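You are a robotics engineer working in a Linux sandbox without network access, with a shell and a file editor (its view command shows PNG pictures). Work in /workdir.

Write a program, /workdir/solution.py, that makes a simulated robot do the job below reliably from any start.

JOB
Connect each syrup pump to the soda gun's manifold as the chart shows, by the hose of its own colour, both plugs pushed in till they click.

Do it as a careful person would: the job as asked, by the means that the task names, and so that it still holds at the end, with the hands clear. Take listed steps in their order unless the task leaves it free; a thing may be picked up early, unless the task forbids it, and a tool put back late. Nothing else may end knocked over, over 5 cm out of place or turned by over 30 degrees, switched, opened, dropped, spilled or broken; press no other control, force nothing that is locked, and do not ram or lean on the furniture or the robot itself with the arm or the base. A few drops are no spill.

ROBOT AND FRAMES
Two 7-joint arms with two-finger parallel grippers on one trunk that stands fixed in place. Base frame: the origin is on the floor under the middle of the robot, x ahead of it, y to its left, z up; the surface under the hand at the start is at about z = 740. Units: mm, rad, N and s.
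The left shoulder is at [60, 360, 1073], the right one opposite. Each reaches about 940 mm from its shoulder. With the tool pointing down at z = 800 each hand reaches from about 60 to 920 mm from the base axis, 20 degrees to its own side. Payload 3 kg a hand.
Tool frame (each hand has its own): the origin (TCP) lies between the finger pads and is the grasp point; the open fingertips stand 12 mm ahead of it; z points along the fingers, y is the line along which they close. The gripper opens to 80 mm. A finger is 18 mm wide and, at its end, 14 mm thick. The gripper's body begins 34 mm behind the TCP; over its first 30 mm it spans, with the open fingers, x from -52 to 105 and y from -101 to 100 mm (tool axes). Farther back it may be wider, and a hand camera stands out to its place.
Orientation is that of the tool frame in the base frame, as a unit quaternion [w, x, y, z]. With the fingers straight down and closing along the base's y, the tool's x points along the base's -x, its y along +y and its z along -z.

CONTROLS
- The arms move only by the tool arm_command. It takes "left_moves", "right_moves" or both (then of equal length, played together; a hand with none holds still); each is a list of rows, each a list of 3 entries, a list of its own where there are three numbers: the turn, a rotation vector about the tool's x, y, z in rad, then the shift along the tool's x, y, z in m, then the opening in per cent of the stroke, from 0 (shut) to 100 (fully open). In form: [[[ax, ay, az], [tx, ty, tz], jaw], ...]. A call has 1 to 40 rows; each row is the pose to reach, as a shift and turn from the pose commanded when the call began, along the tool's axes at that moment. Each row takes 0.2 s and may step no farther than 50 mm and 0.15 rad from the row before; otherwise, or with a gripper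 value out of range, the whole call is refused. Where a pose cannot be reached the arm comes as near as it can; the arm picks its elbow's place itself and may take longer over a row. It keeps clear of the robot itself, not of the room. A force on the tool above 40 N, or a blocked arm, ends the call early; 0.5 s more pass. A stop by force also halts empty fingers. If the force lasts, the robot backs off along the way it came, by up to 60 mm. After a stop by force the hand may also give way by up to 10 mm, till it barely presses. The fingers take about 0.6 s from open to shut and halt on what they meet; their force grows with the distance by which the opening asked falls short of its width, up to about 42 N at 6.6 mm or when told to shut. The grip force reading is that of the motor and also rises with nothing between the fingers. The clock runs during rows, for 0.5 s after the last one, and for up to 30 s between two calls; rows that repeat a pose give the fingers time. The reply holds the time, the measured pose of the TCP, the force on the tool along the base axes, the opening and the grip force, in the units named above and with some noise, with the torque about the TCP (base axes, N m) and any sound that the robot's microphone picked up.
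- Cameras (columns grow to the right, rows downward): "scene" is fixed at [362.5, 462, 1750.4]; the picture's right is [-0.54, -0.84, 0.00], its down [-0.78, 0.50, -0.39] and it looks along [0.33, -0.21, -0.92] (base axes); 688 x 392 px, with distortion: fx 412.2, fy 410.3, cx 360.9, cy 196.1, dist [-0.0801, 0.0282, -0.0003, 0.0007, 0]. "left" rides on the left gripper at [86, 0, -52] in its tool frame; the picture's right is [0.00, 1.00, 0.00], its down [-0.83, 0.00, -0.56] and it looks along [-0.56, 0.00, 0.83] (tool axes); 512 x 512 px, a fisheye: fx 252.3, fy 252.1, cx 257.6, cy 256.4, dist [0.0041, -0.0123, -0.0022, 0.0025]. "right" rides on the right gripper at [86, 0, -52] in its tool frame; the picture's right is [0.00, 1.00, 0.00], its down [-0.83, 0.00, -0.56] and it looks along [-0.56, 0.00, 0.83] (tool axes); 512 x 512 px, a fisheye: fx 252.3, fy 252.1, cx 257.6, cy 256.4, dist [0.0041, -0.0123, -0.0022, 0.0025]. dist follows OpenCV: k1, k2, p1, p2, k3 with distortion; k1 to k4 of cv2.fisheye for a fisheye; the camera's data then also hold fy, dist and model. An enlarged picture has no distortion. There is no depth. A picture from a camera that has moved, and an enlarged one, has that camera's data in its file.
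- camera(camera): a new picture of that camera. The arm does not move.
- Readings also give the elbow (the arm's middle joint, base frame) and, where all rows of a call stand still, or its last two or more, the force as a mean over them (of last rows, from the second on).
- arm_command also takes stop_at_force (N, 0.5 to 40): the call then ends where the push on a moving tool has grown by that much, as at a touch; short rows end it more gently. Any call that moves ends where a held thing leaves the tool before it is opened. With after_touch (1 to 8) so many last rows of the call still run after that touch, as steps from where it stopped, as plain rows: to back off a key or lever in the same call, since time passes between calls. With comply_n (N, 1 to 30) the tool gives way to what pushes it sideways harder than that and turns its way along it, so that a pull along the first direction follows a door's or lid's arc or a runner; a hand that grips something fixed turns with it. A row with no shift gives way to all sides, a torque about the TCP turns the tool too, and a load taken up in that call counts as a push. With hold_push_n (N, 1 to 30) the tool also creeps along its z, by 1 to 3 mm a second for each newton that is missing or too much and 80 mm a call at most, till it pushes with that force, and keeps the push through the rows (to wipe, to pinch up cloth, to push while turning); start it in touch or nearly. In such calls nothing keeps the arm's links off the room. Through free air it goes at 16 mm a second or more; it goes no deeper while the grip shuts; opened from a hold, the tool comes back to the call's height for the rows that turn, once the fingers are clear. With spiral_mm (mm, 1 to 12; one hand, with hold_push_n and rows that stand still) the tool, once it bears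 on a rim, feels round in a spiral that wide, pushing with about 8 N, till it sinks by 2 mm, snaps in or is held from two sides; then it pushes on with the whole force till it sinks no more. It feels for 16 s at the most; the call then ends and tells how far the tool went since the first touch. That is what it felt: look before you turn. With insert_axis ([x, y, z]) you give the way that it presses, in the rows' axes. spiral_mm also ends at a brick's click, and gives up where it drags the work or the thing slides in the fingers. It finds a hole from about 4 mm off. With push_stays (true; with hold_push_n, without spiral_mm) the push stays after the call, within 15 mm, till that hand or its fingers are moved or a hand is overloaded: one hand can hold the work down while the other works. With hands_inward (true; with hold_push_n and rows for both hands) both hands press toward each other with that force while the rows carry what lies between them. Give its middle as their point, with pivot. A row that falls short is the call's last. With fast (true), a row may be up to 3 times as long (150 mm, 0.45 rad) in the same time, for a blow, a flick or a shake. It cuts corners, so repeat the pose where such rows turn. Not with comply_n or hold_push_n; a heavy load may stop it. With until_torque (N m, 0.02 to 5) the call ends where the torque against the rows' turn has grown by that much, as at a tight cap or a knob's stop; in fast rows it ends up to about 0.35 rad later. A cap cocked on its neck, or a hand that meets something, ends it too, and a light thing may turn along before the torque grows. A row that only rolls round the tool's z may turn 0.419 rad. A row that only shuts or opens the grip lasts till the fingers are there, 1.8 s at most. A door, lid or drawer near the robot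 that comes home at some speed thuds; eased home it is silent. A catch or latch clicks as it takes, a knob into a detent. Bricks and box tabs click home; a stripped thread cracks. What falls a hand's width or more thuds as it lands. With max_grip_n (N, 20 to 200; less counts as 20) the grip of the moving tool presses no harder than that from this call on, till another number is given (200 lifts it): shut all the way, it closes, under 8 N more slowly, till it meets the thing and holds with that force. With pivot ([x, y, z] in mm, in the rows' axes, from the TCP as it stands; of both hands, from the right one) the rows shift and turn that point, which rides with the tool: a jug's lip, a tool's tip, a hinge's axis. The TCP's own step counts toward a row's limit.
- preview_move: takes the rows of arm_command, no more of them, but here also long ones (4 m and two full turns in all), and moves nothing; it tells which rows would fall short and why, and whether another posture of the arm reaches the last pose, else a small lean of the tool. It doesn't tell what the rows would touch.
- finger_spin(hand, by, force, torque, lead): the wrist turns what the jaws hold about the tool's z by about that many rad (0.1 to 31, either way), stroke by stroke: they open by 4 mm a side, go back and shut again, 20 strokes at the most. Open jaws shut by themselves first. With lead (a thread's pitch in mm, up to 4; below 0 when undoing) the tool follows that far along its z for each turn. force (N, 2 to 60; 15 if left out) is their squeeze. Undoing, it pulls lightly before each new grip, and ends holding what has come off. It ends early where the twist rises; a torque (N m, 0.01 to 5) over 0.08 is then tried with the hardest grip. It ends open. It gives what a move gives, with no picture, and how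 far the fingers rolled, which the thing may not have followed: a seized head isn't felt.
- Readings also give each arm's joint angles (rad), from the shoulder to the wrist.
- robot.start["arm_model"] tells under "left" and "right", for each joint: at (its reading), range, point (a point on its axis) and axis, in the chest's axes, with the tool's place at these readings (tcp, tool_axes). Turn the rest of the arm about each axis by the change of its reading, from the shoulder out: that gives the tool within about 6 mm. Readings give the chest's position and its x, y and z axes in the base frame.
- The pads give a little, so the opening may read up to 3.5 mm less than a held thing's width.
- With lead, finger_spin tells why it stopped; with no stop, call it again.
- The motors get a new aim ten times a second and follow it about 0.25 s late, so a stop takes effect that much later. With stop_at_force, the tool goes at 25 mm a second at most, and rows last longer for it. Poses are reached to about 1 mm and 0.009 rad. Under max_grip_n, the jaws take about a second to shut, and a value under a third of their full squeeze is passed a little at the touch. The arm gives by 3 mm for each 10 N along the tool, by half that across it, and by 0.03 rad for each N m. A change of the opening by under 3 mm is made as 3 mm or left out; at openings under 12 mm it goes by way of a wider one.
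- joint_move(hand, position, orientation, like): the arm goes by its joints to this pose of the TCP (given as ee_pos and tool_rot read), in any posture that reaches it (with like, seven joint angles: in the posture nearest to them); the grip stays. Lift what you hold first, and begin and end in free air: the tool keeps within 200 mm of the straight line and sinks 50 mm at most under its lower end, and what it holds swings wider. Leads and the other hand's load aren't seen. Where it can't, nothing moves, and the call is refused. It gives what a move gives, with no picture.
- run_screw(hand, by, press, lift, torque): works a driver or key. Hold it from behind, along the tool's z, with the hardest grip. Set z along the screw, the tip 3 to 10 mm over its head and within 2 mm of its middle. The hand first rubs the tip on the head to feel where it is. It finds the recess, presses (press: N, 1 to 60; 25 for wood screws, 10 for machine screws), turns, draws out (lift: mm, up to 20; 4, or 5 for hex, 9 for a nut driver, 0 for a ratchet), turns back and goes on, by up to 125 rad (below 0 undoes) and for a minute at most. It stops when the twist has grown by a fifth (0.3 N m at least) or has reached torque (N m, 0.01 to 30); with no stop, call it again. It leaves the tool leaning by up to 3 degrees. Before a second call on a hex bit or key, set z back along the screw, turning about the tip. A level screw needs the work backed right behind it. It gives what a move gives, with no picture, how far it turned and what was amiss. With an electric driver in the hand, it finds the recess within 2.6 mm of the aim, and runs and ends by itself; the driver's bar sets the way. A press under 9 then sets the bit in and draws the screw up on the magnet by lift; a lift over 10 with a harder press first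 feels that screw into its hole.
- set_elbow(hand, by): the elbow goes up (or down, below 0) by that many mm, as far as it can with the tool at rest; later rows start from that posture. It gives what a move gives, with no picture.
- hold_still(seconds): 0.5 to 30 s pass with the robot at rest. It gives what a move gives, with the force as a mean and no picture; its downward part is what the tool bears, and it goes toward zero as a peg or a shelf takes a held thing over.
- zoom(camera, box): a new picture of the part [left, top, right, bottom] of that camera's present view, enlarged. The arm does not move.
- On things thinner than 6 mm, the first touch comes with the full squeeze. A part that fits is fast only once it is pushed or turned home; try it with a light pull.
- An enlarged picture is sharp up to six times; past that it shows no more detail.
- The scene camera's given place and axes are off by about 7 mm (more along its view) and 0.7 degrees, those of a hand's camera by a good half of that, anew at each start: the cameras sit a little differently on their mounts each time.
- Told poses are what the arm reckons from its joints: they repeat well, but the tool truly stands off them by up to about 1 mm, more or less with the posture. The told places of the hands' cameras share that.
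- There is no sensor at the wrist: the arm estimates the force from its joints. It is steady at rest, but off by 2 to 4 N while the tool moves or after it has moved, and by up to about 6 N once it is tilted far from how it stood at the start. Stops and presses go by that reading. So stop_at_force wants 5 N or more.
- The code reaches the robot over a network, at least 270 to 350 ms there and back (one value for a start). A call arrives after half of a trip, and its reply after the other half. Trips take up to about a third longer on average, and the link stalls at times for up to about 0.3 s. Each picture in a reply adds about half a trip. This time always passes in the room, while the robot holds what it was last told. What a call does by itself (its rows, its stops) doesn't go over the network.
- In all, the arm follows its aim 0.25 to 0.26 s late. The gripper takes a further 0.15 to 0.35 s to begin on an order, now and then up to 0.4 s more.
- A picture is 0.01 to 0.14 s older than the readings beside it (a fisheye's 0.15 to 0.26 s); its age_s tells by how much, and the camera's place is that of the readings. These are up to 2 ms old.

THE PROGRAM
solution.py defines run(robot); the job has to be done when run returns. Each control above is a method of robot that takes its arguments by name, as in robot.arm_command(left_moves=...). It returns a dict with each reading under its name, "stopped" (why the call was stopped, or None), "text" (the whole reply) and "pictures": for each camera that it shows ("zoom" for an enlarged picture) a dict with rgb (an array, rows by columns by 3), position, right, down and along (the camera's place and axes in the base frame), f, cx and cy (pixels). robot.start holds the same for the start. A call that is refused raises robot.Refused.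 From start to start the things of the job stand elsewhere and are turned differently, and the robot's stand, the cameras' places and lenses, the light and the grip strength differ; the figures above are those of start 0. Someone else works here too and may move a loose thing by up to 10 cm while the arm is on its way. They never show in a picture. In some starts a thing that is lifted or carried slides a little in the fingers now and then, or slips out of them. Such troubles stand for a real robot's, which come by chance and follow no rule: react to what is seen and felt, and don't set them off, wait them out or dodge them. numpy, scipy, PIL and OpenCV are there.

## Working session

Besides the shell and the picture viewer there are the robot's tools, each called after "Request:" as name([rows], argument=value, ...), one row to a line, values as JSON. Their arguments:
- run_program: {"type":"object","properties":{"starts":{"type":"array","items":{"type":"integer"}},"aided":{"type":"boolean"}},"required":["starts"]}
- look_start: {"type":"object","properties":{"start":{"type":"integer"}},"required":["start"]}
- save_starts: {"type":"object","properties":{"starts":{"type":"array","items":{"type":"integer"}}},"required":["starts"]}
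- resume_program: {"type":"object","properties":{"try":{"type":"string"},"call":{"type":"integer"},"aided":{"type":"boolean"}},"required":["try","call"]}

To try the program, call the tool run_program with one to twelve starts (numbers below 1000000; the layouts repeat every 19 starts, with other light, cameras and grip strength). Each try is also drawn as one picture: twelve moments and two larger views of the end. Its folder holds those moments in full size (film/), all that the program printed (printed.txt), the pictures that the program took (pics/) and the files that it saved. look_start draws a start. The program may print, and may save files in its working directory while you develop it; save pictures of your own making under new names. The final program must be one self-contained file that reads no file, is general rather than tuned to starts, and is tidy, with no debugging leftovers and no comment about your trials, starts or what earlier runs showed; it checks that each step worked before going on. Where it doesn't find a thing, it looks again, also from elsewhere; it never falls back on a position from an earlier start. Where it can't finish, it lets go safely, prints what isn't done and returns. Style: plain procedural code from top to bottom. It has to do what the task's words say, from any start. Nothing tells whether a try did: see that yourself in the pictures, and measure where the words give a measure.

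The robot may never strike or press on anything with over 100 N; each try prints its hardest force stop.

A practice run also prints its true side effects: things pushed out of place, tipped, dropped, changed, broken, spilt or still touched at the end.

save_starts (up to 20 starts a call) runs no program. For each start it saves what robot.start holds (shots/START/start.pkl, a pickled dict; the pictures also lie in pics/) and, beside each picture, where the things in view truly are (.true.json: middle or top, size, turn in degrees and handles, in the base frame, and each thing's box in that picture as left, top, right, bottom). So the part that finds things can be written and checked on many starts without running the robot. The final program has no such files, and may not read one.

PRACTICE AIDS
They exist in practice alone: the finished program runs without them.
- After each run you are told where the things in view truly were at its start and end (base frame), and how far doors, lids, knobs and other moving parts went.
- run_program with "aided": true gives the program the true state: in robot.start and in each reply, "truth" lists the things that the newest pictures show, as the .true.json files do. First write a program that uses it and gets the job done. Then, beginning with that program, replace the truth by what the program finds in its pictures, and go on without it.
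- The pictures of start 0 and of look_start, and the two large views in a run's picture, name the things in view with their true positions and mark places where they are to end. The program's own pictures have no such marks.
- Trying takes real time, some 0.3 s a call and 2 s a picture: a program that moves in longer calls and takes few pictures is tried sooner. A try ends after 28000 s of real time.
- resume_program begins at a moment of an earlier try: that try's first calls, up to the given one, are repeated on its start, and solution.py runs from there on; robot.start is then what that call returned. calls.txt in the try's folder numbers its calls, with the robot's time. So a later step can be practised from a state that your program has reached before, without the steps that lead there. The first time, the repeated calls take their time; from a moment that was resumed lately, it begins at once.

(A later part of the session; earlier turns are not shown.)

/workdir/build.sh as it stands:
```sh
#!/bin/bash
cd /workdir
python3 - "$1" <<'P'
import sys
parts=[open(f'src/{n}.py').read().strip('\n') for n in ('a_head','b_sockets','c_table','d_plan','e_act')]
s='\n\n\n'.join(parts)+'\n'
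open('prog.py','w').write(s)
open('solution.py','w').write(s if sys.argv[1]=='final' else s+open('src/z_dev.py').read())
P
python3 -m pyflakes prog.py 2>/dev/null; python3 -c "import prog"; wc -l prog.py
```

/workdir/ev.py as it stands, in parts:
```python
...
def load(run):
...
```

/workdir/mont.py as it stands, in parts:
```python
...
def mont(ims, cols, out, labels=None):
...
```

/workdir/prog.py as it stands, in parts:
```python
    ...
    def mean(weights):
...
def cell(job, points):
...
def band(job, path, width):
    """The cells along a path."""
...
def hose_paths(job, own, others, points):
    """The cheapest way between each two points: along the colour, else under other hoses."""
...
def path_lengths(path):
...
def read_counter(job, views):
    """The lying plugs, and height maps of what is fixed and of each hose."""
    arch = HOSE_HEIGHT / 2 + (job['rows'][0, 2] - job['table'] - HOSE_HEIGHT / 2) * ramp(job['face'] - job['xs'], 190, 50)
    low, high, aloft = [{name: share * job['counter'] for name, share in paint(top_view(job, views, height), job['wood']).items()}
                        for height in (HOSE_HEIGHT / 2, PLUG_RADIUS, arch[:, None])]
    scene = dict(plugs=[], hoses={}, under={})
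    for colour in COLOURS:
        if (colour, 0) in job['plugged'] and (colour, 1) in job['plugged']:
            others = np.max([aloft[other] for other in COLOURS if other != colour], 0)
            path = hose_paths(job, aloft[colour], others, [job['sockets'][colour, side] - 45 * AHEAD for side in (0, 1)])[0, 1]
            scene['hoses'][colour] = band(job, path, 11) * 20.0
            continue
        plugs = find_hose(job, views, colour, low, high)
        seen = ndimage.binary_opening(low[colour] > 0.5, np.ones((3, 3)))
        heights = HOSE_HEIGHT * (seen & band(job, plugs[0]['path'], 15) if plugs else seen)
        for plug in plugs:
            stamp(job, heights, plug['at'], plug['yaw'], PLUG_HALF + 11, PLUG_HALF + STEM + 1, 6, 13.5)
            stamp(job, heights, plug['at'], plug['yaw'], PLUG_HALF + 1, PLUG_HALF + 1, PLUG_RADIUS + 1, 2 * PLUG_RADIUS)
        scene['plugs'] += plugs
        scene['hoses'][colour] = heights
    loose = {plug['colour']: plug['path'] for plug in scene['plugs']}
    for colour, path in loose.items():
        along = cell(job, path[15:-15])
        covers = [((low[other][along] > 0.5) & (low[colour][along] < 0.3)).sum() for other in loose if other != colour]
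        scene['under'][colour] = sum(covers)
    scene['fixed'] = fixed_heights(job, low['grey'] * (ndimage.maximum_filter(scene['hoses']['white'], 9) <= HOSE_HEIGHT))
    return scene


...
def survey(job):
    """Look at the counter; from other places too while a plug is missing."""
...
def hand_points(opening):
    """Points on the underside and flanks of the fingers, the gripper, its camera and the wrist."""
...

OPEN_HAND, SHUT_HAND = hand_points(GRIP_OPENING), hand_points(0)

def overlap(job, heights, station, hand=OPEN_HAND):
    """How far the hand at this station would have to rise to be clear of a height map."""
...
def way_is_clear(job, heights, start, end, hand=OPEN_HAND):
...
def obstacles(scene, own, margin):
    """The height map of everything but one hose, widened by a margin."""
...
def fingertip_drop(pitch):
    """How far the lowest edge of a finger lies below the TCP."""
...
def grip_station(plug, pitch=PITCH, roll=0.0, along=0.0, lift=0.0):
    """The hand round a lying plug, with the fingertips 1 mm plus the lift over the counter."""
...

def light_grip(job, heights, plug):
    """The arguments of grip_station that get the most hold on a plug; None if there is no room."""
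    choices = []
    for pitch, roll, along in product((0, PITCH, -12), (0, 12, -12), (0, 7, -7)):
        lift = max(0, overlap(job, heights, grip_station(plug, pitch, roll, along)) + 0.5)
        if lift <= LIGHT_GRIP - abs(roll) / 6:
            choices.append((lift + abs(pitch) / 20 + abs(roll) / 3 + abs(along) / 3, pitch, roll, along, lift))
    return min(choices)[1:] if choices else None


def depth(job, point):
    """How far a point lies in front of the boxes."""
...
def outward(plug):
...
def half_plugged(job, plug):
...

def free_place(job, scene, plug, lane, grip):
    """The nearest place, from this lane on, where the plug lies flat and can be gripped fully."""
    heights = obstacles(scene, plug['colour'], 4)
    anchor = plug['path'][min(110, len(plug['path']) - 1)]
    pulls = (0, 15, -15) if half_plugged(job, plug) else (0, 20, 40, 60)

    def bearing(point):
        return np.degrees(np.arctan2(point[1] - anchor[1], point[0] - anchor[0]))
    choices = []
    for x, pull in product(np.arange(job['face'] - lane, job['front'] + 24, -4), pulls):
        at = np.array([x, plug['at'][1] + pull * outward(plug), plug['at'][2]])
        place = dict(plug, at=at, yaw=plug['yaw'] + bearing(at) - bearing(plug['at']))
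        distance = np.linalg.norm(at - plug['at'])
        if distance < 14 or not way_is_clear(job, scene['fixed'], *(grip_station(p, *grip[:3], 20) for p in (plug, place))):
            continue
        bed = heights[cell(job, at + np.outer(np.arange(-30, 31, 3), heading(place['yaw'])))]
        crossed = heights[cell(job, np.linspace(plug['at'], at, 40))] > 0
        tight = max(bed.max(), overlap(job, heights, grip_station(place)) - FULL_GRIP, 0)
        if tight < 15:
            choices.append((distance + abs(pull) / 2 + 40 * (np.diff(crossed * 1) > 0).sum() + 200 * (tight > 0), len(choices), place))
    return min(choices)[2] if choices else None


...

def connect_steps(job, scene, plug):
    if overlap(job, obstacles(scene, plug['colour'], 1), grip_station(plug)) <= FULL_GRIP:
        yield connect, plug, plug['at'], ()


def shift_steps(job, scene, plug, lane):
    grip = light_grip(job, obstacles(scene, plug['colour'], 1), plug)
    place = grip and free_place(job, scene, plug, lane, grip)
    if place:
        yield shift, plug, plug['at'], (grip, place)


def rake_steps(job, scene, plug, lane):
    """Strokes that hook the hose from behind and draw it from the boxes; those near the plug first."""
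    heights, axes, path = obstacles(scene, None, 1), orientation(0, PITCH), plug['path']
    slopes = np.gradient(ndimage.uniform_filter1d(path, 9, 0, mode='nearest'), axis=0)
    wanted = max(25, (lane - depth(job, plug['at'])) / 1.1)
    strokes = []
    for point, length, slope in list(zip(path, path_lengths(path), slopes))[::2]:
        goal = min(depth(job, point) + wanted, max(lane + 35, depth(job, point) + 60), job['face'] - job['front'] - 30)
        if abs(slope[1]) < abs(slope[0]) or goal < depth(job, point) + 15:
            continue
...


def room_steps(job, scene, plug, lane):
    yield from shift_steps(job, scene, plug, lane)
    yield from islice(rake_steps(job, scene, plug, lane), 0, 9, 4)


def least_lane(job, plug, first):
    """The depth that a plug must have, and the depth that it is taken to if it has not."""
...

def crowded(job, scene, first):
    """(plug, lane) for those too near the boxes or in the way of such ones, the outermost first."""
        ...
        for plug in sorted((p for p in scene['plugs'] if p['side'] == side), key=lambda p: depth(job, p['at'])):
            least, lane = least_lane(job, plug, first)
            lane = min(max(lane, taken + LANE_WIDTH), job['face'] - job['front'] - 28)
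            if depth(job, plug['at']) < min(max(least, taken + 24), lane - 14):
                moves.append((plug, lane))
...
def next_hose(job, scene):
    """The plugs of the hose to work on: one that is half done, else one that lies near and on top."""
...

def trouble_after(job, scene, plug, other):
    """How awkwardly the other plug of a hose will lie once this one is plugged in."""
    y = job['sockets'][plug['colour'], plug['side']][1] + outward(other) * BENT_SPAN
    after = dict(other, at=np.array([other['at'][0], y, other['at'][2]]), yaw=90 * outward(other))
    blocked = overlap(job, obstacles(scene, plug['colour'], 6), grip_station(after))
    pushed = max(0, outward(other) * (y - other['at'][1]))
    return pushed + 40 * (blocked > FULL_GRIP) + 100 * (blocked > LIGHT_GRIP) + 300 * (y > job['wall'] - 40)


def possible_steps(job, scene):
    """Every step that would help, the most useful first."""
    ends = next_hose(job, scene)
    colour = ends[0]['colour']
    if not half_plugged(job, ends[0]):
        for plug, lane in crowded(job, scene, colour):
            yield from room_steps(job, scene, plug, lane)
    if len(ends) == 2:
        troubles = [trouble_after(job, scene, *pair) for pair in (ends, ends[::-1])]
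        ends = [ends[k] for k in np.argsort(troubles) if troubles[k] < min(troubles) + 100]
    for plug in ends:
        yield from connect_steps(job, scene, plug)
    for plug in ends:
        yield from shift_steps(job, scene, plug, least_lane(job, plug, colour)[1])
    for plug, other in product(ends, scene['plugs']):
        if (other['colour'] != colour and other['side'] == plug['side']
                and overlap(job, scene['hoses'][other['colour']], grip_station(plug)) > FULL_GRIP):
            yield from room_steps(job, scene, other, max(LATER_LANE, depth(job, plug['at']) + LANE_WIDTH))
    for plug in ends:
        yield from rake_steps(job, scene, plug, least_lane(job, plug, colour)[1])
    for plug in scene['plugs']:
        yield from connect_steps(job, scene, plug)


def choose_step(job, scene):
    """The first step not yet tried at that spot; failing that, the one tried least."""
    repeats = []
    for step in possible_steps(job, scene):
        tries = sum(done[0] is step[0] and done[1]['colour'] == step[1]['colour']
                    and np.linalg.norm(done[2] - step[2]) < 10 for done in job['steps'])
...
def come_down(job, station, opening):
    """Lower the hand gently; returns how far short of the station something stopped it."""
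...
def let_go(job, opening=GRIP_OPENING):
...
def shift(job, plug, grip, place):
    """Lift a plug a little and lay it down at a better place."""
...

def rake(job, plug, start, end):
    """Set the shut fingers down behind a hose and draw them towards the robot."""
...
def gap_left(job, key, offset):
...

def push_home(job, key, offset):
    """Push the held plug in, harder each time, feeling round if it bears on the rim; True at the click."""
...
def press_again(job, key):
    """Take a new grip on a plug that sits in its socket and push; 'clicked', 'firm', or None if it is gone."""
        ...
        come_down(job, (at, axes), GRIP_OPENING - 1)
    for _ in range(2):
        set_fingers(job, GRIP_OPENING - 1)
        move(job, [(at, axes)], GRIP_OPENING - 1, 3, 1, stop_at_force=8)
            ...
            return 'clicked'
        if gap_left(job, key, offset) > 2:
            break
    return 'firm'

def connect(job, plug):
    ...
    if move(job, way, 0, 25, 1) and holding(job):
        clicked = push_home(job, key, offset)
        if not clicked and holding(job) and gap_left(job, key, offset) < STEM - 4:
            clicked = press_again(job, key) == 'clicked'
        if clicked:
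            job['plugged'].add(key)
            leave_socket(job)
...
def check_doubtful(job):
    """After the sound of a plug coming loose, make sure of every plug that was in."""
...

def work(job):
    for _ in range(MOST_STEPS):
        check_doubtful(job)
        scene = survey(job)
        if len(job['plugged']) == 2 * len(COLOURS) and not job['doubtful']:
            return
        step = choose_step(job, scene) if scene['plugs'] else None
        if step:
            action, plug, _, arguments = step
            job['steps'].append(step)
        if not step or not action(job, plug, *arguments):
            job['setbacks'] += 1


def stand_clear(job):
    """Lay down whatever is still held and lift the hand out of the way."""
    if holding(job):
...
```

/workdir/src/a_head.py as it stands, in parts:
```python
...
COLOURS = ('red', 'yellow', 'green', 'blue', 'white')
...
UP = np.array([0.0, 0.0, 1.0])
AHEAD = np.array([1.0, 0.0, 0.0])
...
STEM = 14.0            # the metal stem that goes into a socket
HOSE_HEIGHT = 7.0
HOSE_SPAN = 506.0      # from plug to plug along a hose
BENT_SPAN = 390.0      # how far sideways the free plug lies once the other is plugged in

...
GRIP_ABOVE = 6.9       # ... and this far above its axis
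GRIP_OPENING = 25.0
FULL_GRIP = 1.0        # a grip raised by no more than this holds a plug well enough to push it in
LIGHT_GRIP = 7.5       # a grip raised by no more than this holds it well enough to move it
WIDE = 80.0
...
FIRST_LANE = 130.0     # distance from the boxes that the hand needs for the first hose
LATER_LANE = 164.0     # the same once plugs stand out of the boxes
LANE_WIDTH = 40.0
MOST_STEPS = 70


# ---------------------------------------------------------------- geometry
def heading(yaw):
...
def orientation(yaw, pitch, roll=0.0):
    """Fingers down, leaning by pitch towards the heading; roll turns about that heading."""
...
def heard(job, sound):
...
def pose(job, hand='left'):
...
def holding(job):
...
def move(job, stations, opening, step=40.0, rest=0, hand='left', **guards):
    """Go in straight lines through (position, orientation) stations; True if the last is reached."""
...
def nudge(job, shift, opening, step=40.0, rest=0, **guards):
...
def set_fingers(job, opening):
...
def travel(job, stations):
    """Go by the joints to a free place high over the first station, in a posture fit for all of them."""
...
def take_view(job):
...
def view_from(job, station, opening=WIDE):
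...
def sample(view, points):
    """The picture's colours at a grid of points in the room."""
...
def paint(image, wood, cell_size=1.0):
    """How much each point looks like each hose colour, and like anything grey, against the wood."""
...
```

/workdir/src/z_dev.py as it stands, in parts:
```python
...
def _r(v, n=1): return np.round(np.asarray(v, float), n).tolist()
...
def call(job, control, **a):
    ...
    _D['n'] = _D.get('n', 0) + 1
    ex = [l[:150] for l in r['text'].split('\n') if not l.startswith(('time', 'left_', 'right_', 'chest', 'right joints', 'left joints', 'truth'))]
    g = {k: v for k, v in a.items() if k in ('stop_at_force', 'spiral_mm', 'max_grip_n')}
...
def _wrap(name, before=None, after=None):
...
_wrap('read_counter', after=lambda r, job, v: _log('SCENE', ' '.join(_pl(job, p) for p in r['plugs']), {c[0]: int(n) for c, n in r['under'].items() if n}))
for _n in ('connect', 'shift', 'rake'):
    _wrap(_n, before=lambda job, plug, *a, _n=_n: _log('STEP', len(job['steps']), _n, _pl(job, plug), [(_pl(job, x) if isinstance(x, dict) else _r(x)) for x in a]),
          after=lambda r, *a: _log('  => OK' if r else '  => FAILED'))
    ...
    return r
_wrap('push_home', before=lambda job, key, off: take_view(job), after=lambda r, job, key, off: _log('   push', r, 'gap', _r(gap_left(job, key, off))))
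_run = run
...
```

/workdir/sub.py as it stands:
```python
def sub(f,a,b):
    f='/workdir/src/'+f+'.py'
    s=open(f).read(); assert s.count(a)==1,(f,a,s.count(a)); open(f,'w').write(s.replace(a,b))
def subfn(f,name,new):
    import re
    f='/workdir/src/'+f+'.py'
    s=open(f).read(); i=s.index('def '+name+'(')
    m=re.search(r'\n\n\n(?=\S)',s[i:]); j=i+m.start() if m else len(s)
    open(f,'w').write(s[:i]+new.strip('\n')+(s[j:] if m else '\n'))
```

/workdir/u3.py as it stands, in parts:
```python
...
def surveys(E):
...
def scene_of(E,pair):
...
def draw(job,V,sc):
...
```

```bash
cd /workdir && cat > p2.py <<'E'
from sub import *
sub('a_head',"BENT_SPAN = 390.0      # how far sideways the free plug lies once the other is plugged in",
"BENT_SPAN = 397.0      # from the bend in front of a socket to the hose's other plug\nBEND_DEPTH = 115.0     # how far that bend lies from the boxes")
sub('a_head',"GRIP_OPENING = 25.0\n","GRIP_OPENING = 25.0\nHOSE_OPENING = 18.0\n")
sub('a_head',"LANE_WIDTH = 40.0\nMOST_STEPS = 70","LANE_WIDTH = 40.0\nEDGE_MARGIN = 38.0     # nothing is laid down nearer than this to the counter's front edge\nRAKE_MARGIN = 120.0    # no rake ends nearer to it than this, since it pushes other hoses along\nMOST_STEPS = 60")
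sub('c_table',"""            others = np.max([aloft[other] for other in COLOURS if other != colour], 0)
            path = hose_paths(job, aloft[colour], others, [job['sockets'][colour, side] - 45 * AHEAD for side in (0, 1)])[0, 1]
            scene['hoses'][colour] = band(job, path, 11) * 20.0
            continue
""","""            loop = ndimage.binary_opening((aloft[colour] > 0.4) & between_rows, np.ones((3, 3)))
            scene['hoses'][colour] = ndimage.maximum_filter(loop, 3) * 20.0
            continue
""")
sub('c_table',"""    scene = dict(plugs=[], hoses={}, under={})
""","""    between_rows = (job['ys'] > job['rows'][1, 1] - 110) & (job['ys'] < job['rows'][0, 1] + 120)
    scene = dict(plugs=[], hoses={}, under={})
""")
sub('c_table',"(seen & band(job, plugs[0]['path'], 15) if plugs else seen)","(seen & band(job, plugs[0]['path'], 15) | band(job, plugs[0]['path'], 3) if plugs else seen)")

sub('d_plan',"OPEN_HAND, SHUT_HAND = hand_points(GRIP_OPENING), hand_points(0)","OPEN_HAND, HOSE_HAND, SHUT_HAND = hand_points(GRIP_OPENING), hand_points(HOSE_OPENING), hand_points(0)")
sub('d_plan','''def light_grip(job, heights, plug):''','''def tightness(job, heights, plug):
    """By how much other things keep the plug from lying flat and being gripped fully."""
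    bed = heights[cell(job, plug['at'] + np.outer(np.arange(-24, 25, 3), heading(plug['yaw'])))]
    return max(bed.max(), overlap(job, heights, grip_station(plug)) - FULL_GRIP, 0)


def light_grip(job, heights, plug):''')
subfn('d_plan','free_place','''
def free_place(job, scene, plug, lane, grip, tolerance):
    """The nearest place, from this lane on, where the plug is free; else one within the tolerance."""
    heights = obstacles(scene, plug['colour'], 4)
    anchor = plug['path'][min(110, len(plug['path']) - 1)]
    pulls = (0, 15, -15) if half_plugged(job, plug) else (0, 20, 40, 60)

    def bearing(point):
        return np.degrees(np.arctan2(point[1] - anchor[1], point[0] - anchor[0]))
    choices = []
    for x, pull in product(np.arange(job['face'] - lane, job['front'] + EDGE_MARGIN - 4, -4), pulls):
        at = np.array([x, plug['at'][1] + pull * outward(plug), plug['at'][2]])
        place = dict(plug, at=at, yaw=plug['yaw'] + bearing(at) - bearing(plug['at']))
        distance = np.linalg.norm(at - plug['at'])
        if distance < 14 or not way_is_clear(job, scene['fixed'], *(grip_station(p, *grip[:3], 20) for p in (plug, place))):
            continue
        crossed = heights[cell(job, np.linspace(plug['at'], at, 40))] > 0
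        tight = tightness(job, heights, place)
        if tight <= tolerance:
            choices.append((distance + abs(pull) / 2 + 40 * (np.diff(crossed * 1) > 0).sum() + 200 * (tight > 0), len(choices), place))
    return min(choices)[2] if choices else None


def hose_grips(job, scene, plug, pull):
    """Stations at which the hose can be gripped and pulled that way; the roomiest near the plug first."""
    heights, path = obstacles(scene, plug['colour'], 3), plug['path']
    slopes = np.gradient(ndimage.uniform_filter1d(path, 9, 0, mode='nearest'), axis=0)
    lengths, grips = path_lengths(path), []
    for point, length, slope in list(zip(path, lengths, slopes))[::3]:
        yaw = np.degrees(np.arctan2(*(slope * np.sign(slope[1]) * outward(plug))[::-1]))
        at, axes = np.r_[point, job['table'] + fingertip_drop(0) + 1], orientation(yaw, 0)
        if (45 < length < lengths[-1] - 45 and overlap(job, heights, (at, axes), HOSE_HAND) <= 0
                and not heights[cell(job, at + np.outer(np.arange(-9, 10, 3), axes[:, 1]))].any()
                and way_is_clear(job, scene['fixed'], (at, axes), (at + pull, axes), HOSE_HAND)):
            ahead = (point - path.mean(0)) @ pull[:2] / np.linalg.norm(pull)
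            grips.append((abs(ahead - 130), len(grips), (at, axes)))
    return [station for _, _, station in sorted(grips)]
''')
subfn('d_plan','connect_steps','''
def connect_steps(job, scene, plug):
    if tightness(job, obstacles(scene, plug['colour'], 1), plug) == 0:
        yield connect, plug, plug['at'], ()
''')
subfn('d_plan','shift_steps','''
def shift_steps(job, scene, plug, lane, tolerance=15):
    grip = light_grip(job, obstacles(scene, plug['colour'], 1), plug)
    place = grip and free_place(job, scene, plug, lane, grip, tolerance)
    if place:
        yield shift, plug, plug['at'], (grip, place)


def slide_steps(job, scene, plug):
    """Lengthwise pulls of one loose hose that give the fingers more room round this plug."""
    before, slides = tightness(job, obstacles(scene, plug['colour'], 1), plug), []
    for first, last in zip(scene['plugs'], scene['plugs'][1:]):
        if first['colour'] != last['colour']:
            continue
        hose, chord = scene['hoses'][first['colour']], first['at'] - last['at']
        for amount in (30, -30, 45, -45, 60, -60, 80, -80, 100, -100):
            pull = amount * chord / np.linalg.norm(chord)
            moved = ndimage.shift(hose, pull[:2], order=0)
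            after = dict(scene, hoses=dict(scene['hoses'], **{first['colour']: moved}))
            then = dict(plug, at=plug['at'] + pull * (first['colour'] == plug['colour']))
            tight = tightness(job, obstacles(after, plug['colour'], 5), then)
            lead = first if amount > 0 else last
            way = lead['at'] + np.linspace(0, 1, 12)[:, None] * pull * (1 + 36 / abs(amount))
            if (tight < min(before - 2, LIGHT_GRIP) and not scene['fixed'][cell(job, way)].any()
                    and way[-1, 0] > min(lead['at'][0] - 5, job['front'] + EDGE_MARGIN)):
                slides.append((abs(amount) + 70 * (tight > 0), len(slides), lead, pull))
    for _, _, lead, pull in sorted(slides)[:3]:
        for station in hose_grips(job, scene, lead, pull)[:1]:
            yield slide, lead, station[0], (station, pull)
''')
sub('d_plan',"wanted = max(25, (lane - depth(job, plug['at'])) / 1.1)","wanted = max(25, (lane - depth(job, plug['at'])) / 1.2)")
sub('d_plan',"job['face'] - job['front'] - 30)\n        if abs(slope","job['face'] - job['front'] - RAKE_MARGIN)\n        if abs(slope")
subfn('d_plan','room_steps','''
def room_steps(job, scene, plug, lane):
    yield from shift_steps(job, scene, plug, lane)
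    if depth(job, plug['at']) < LATER_LANE - 14:
        yield from islice(rake_steps(job, scene, plug, lane), 0, 9, 4)
''')
sub('d_plan',"job['face'] - job['front'] - 28)","job['face'] - job['front'] - EDGE_MARGIN)")
subfn('d_plan','trouble_after','''
def trouble_after(job, scene, plug, other):
    """How awkwardly the other plug of a hose will lie once this one is plugged in."""
    reach = np.sqrt(BENT_SPAN ** 2 - (depth(job, other['at']) - BEND_DEPTH) ** 2)
    y = job['sockets'][plug['colour'], plug['side']][1] + outward(other) * reach
    pushed = outward(other) * (y - other['at'][1])
    at = np.array([other['at'][0] + np.clip(pushed / 4, -20, 20), y, other['at'][2]])
    tight = tightness(job, obstacles(scene, plug['colour'], 9), dict(other, at=at, yaw=90 * outward(other)))
    return (max(0, pushed) + 40 * (tight > 0) + 100 * (tight > LIGHT_GRIP)
            + 150 * (at[0] < job['front'] + 22) + 300 * (y > job['wall'] - 40))
''')
subfn('d_plan','possible_steps','''
def possible_steps(job, scene):
    """Every step that would help, the most useful first."""
    ends = next_hose(job, scene)
    colour = ends[0]['colour']
    lane = lane_for(job, colour, colour)
    if not half_plugged(job, ends[0]):
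        for plug, wanted in crowded(job, scene, colour):
            yield from room_steps(job, scene, plug, wanted)
    if len(ends) == 2:
        troubles = [trouble_after(job, scene, *pair) for pair in (ends, ends[::-1])]
        ends = [ends[k] for k in np.argsort(troubles) if troubles[k] < min(troubles) + 100]
    for plug in ends:
        yield from connect_steps(job, scene, plug)
    for plug in ends:
        yield from shift_steps(job, scene, plug, lane, 0)
    for plug in ends:
        yield from slide_steps(job, scene, plug)
    for plug, other in product(ends, scene['plugs']):
        if (other['colour'] != colour and other['side'] == plug['side']
                and tightness(job, ndimage.maximum_filter(scene['hoses'][other['colour']], 3), plug) > 0):
            yield from shift_steps(job, scene, other, max(LATER_LANE, depth(job, plug['at']) + LANE_WIDTH))
    for plug in ends:
        yield from room_steps(job, scene, plug, lane)
    for plug in scene['plugs']:
        yield from connect_steps(job, scene, plug)
    for plug in scene['plugs']:
        yield from room_steps(job, scene, plug, LATER_LANE)
''')
subfn('d_plan','least_lane','''
def lane_for(job, colour, first):
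    """How far from the boxes a hose's plugs should lie, given the hose that comes first."""
    return FIRST_LANE if colour == first and not job['plugged'] else LATER_LANE
''')
sub('d_plan',"""            least, lane = least_lane(job, plug, first)
            lane = min(max(lane, taken + LANE_WIDTH), job['face'] - job['front'] - EDGE_MARGIN)
            if depth(job, plug['at']) < min(max(least, taken + 24), lane - 14):""",
"""            lane = min(max(lane_for(job, plug['colour'], first), taken + LANE_WIDTH), job['face'] - job['front'] - EDGE_MARGIN)
            if depth(job, plug['at']) < lane - 15:""")

sub('e_act','''def rake(job, plug, start, end):''','''def slide(job, plug, station, pull):
    """Look at a hose again from close by, grip it and draw it lengthwise."""
    at, axes = station
    travel(job, [(at + 80 * UP, axes), station, (at + pull, axes)])
    view = view_from(job, (at + 80 * UP, axes), HOSE_OPENING)
    offsets = np.arange(-30, 31.0)
    patch = np.r_[at[:2], job['table'] + HOSE_HEIGHT / 2] + offsets[:, None, None] * axes[:, 0] + offsets[:, None] * axes[:, 1]
    share = paint(sample(view, patch), job['wood'])[plug['colour']][24:-24, 22:-22].mean(0)
    if share.sum() < 2.5:
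        return False
    at = at + np.average(offsets[22:-22], weights=share) * axes[:, 1]
    gripped = come_down(job, (at, axes), HOSE_OPENING) < 2.5
    if gripped:
        set_fingers(job, 0)
        gripped = 2.5 < job['now']['left_opening'] < HOSE_HEIGHT + 2
    if gripped:
        move(job, [(at + 4 * UP, axes), (at + 4 * UP + pull, axes)], 0, 5, stop_at_force=10)
    let_go(job, HOSE_OPENING)
    return gripped


def rake(job, plug, start, end):''')
subfn('e_act','push_home','''
def enter_socket(job, key, offset):
    """Bring the stem up to the socket and feel round for the hole; True once it is in."""
    nudge(job, (gap_left(job, key, offset) + 10) * AHEAD, 0, 2, stop_at_force=10)
    if holding(job) and not heard(job, 'snap'):
        nudge(job, np.zeros(3), 0, rest=1, hold_push_n=14, spiral_mm=6, insert_axis=(pose(job)[1].T @ AHEAD).tolist())
    return heard(job, 'snap') or holding(job) and 'sank' in str(job['now']['stopped']) and gap_left(job, key, offset) < STEM - 3


def push_home(job, key, offset):
    """Push a plug whose stem is in the socket, harder the second time; True at the click."""
    for force in (28, 35):
        if holding(job) and not heard(job, 'snap'):
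            nudge(job, (gap_left(job, key, offset) + 14) * AHEAD, 0, 2, stop_at_force=force)
    return heard(job, 'snap')
''')
sub('e_act',"""        clicked = push_home(job, key, offset)
        if not clicked and holding(job) and gap_left(job, key, offset) < STEM - 4:
            clicked = press_again(job, key) == 'clicked'
        if clicked:
""","""        if enter_socket(job, key, offset) and (push_home(job, key, offset) or press_again(job, key) == 'clicked'):
""")
sub('e_act',"""    for _ in range(2):
        set_fingers(job, GRIP_OPENING - 1)""","""    for _ in range(3):
        set_fingers(job, GRIP_OPENING - 1)""")
sub('e_act',"""        if gap_left(job, key, offset) > 2:
            break
""","")
subfn('e_act','work','''
def work(job):
    idle = 0
    while len(job['steps']) < MOST_STEPS and idle < 3:
        check_doubtful(job)
        scene = survey(job)
        if len(job['plugged']) == 2 * len(COLOURS) and not job['doubtful']:
            return
        step = choose_step(job, scene) if scene['plugs'] else None
        idle = 0 if step else idle + 1
        if step:
            action, plug, _, arguments = step
            job['steps'].append(step)
        if not step or not action(job, plug, *arguments):
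            job['setbacks'] += 1
''')
sub('z_dev',"for _n in ('connect', 'shift', 'rake'):","MOST_STEPS = 38\nfor _n in ('connect', 'shift', 'rake', 'slide'):")
sub('z_dev',"else _r(x)) for x in a]","else _r(x[0]) if isinstance(x, tuple) and len(x) == 2 else _r(x)) for x in a]")
sub('z_dev',"_wrap('push_home', before=lambda job, key, off: take_view(job), after=","_wrap('enter_socket', before=lambda job, key, off: take_view(job))\n_wrap('push_home', after=")
sub('z_dev',"ex = [l[:150] for l in","ex = [l.split('; the commanded')[0].replace('the force on the tool changed by as much as was asked', 'touch').replace(' (left hand)', '')[:150] for l in")
sub('z_dev',"'truth'))]","'truth', 'stops so far', 'hardest press'))]")
E
python3 p2.py && ./build.sh dev && cat > u9.py <<'E'
import sys; from u3 import *
def pl(job,p): return f"{p['colour'][0]}{p['side']}({P.depth(job,p['at']):.0f},{p['at'][1]:.0f},{p['yaw']:.0f})"
def show(job,st): return f"{st[0].__name__} {pl(job,st[1])} "+' '.join(pl(job,x) if isinstance(x,dict) else str(np.round(x[0] if isinstance(x,tuple) and len(x)==2 else x).astype(int).tolist()) for x in st[3])
if __name__=='__main__':
    ims=[];lab=[]
    for spec in sys.argv[1:]:
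        run,ids=spec.split(':'); E=load(run); S=surveys(E)
        for k in eval(ids+','):
            job,V,sc=scene_of(E,S[k]); t=time.time()
            print(run,k,' '.join(pl(job,p) for p in sc['plugs']))
            for st in P.islice(P.possible_steps(job,sc),4): print('    ',show(job,st))
            print('    t',round(time.time()-t,1))
            ims.append(draw(job,V,sc)[:400]); lab.append(f'{run[4:]} {k}')
    mont(ims,2,'v/a.png',lab)
E
python3 u9.py 011_start6:11 011_start9:24 011_start10:20,14
```

```text
1199 prog.py
011_start6 11 r0(169,462,97) r1(170,-39,-90) y0(291,431,92) y1(303,-70,-94) g1(143,-25,-70) b0(250,458,93) b1(253,-43,-93) w0(209,502,95) w1(210,1,-94)
     slide r1(170,-39,-90) [521, 151, 753] [0, -30, 0]
     slide r1(170,-39,-90) [521, 151, 753] [0, -45, 0]
     slide r1(170,-39,-90) [521, 151, 753] [0, -60, 0]
     rake g1(143,-25,-70) [538, 17, 756] [508, 17, 756]
    t 0.8
011_start9 24 r0(279,531,110) r1(247,42,-99) b1(227,46,-90)
     slide r0(279,531,110) [393, 412, 753] [-4, 60, 0]
     slide r0(279,531,110) [393, 412, 753] [-5, 80, 0]
     slide r1(247,42,-99) [406, 338, 753] [2, -30, 0]
     connect r0(279,531,110) 
    t 0.3
011_start10 20 y0(271,482,90) y1(305,-18,-102) b1(288,-32,-104)
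     connect y0(271,482,90) 
     shift y0(271,482,90) [0, 0, 0, 0] y0(256,482,86)
    t 0.3
011_start10 14 r1(186,63,-83) y0(276,480,91) y1(305,-19,-100) b0(309,395,109) b1(281,-97,-100) w0(247,448,105) w1(237,-46,-102)
     shift r1(186,63,-83) [0, 0, 0, 6] r1(168,63,-79)
     slide w0(247,448,105) [511, 329, 754] [-1, 45, 0]
     slide w0(247,448,105) [511, 329, 754] [-1, 60, 0]
     shift w1(237,-46,-102) [0, 0, 0, 0] w1(238,-66,-102)
    t 0.6
```

View /workdir/v/a.png

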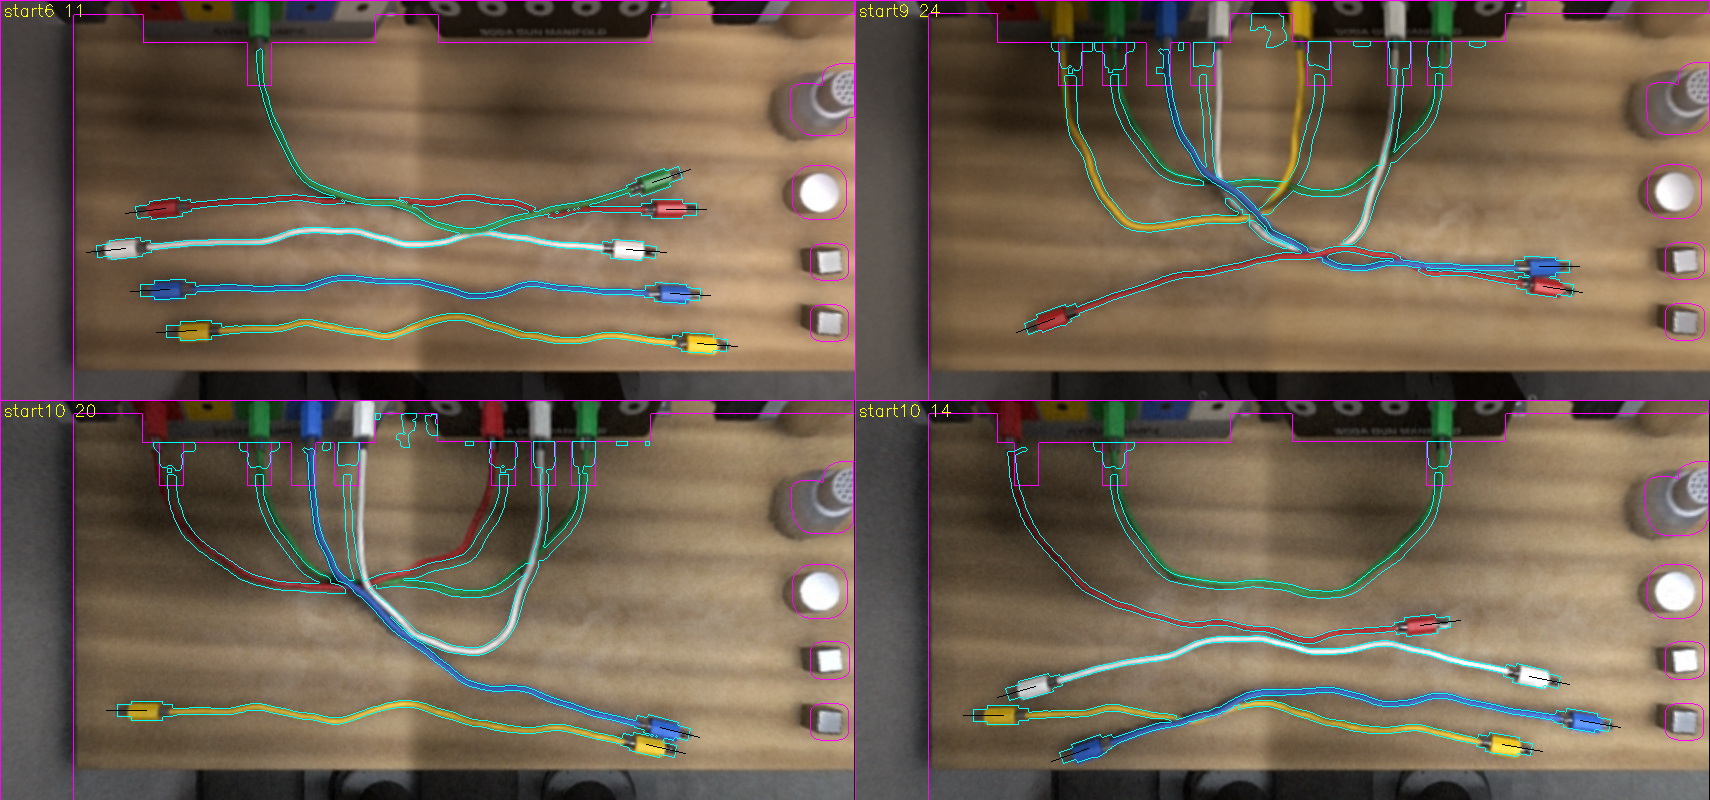

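```bash
cd /workdir && python3 - <<'E'
from sub import *
sub('d_plan',"for amount in (30, -30, 45, -45, 60, -60, 80, -80, 100, -100):","for amount in np.outer((30, 38, 48, 60, 80, 100), (1, -1)).ravel():")
sub('d_plan',"moved = ndimage.shift(hose, pull[:2], order=0)","moved = np.roll(hose, np.round(pull[:2]).astype(int), (0, 1))")
sub('d_plan',"(1 + 36 / abs(amount))","(1 + 28 / abs(amount))")
sub('d_plan',"""            if (tight < min(before - 2, LIGHT_GRIP) and not scene['fixed'][cell(job, way)].any()
                    and way[-1, 0] > min(lead['at'][0] - 5, job['front'] + EDGE_MARGIN)):
""","""            if tight < min(before - 2, LIGHT_GRIP) and not scene['fixed'][cell(job, way)].any() and way[-1, 0] > job['front'] + 18:
""")
E
./build.sh dev; python3 u9.py 011_start10:20
```

```text
1198 prog.py
011_start10 20 y0(271,482,90) y1(305,-18,-102) b1(288,-32,-104)
     slide y0(271,482,90) [462, 363, 754] [3, 38, 0]
     slide y1(305,-18,-102) [440, 101, 754] [-5, -80, 0]
     slide y1(305,-18,-102) [440, 101, 754] [-7, -100, 0]
     connect y0(271,482,90) 
    t 0.3
```

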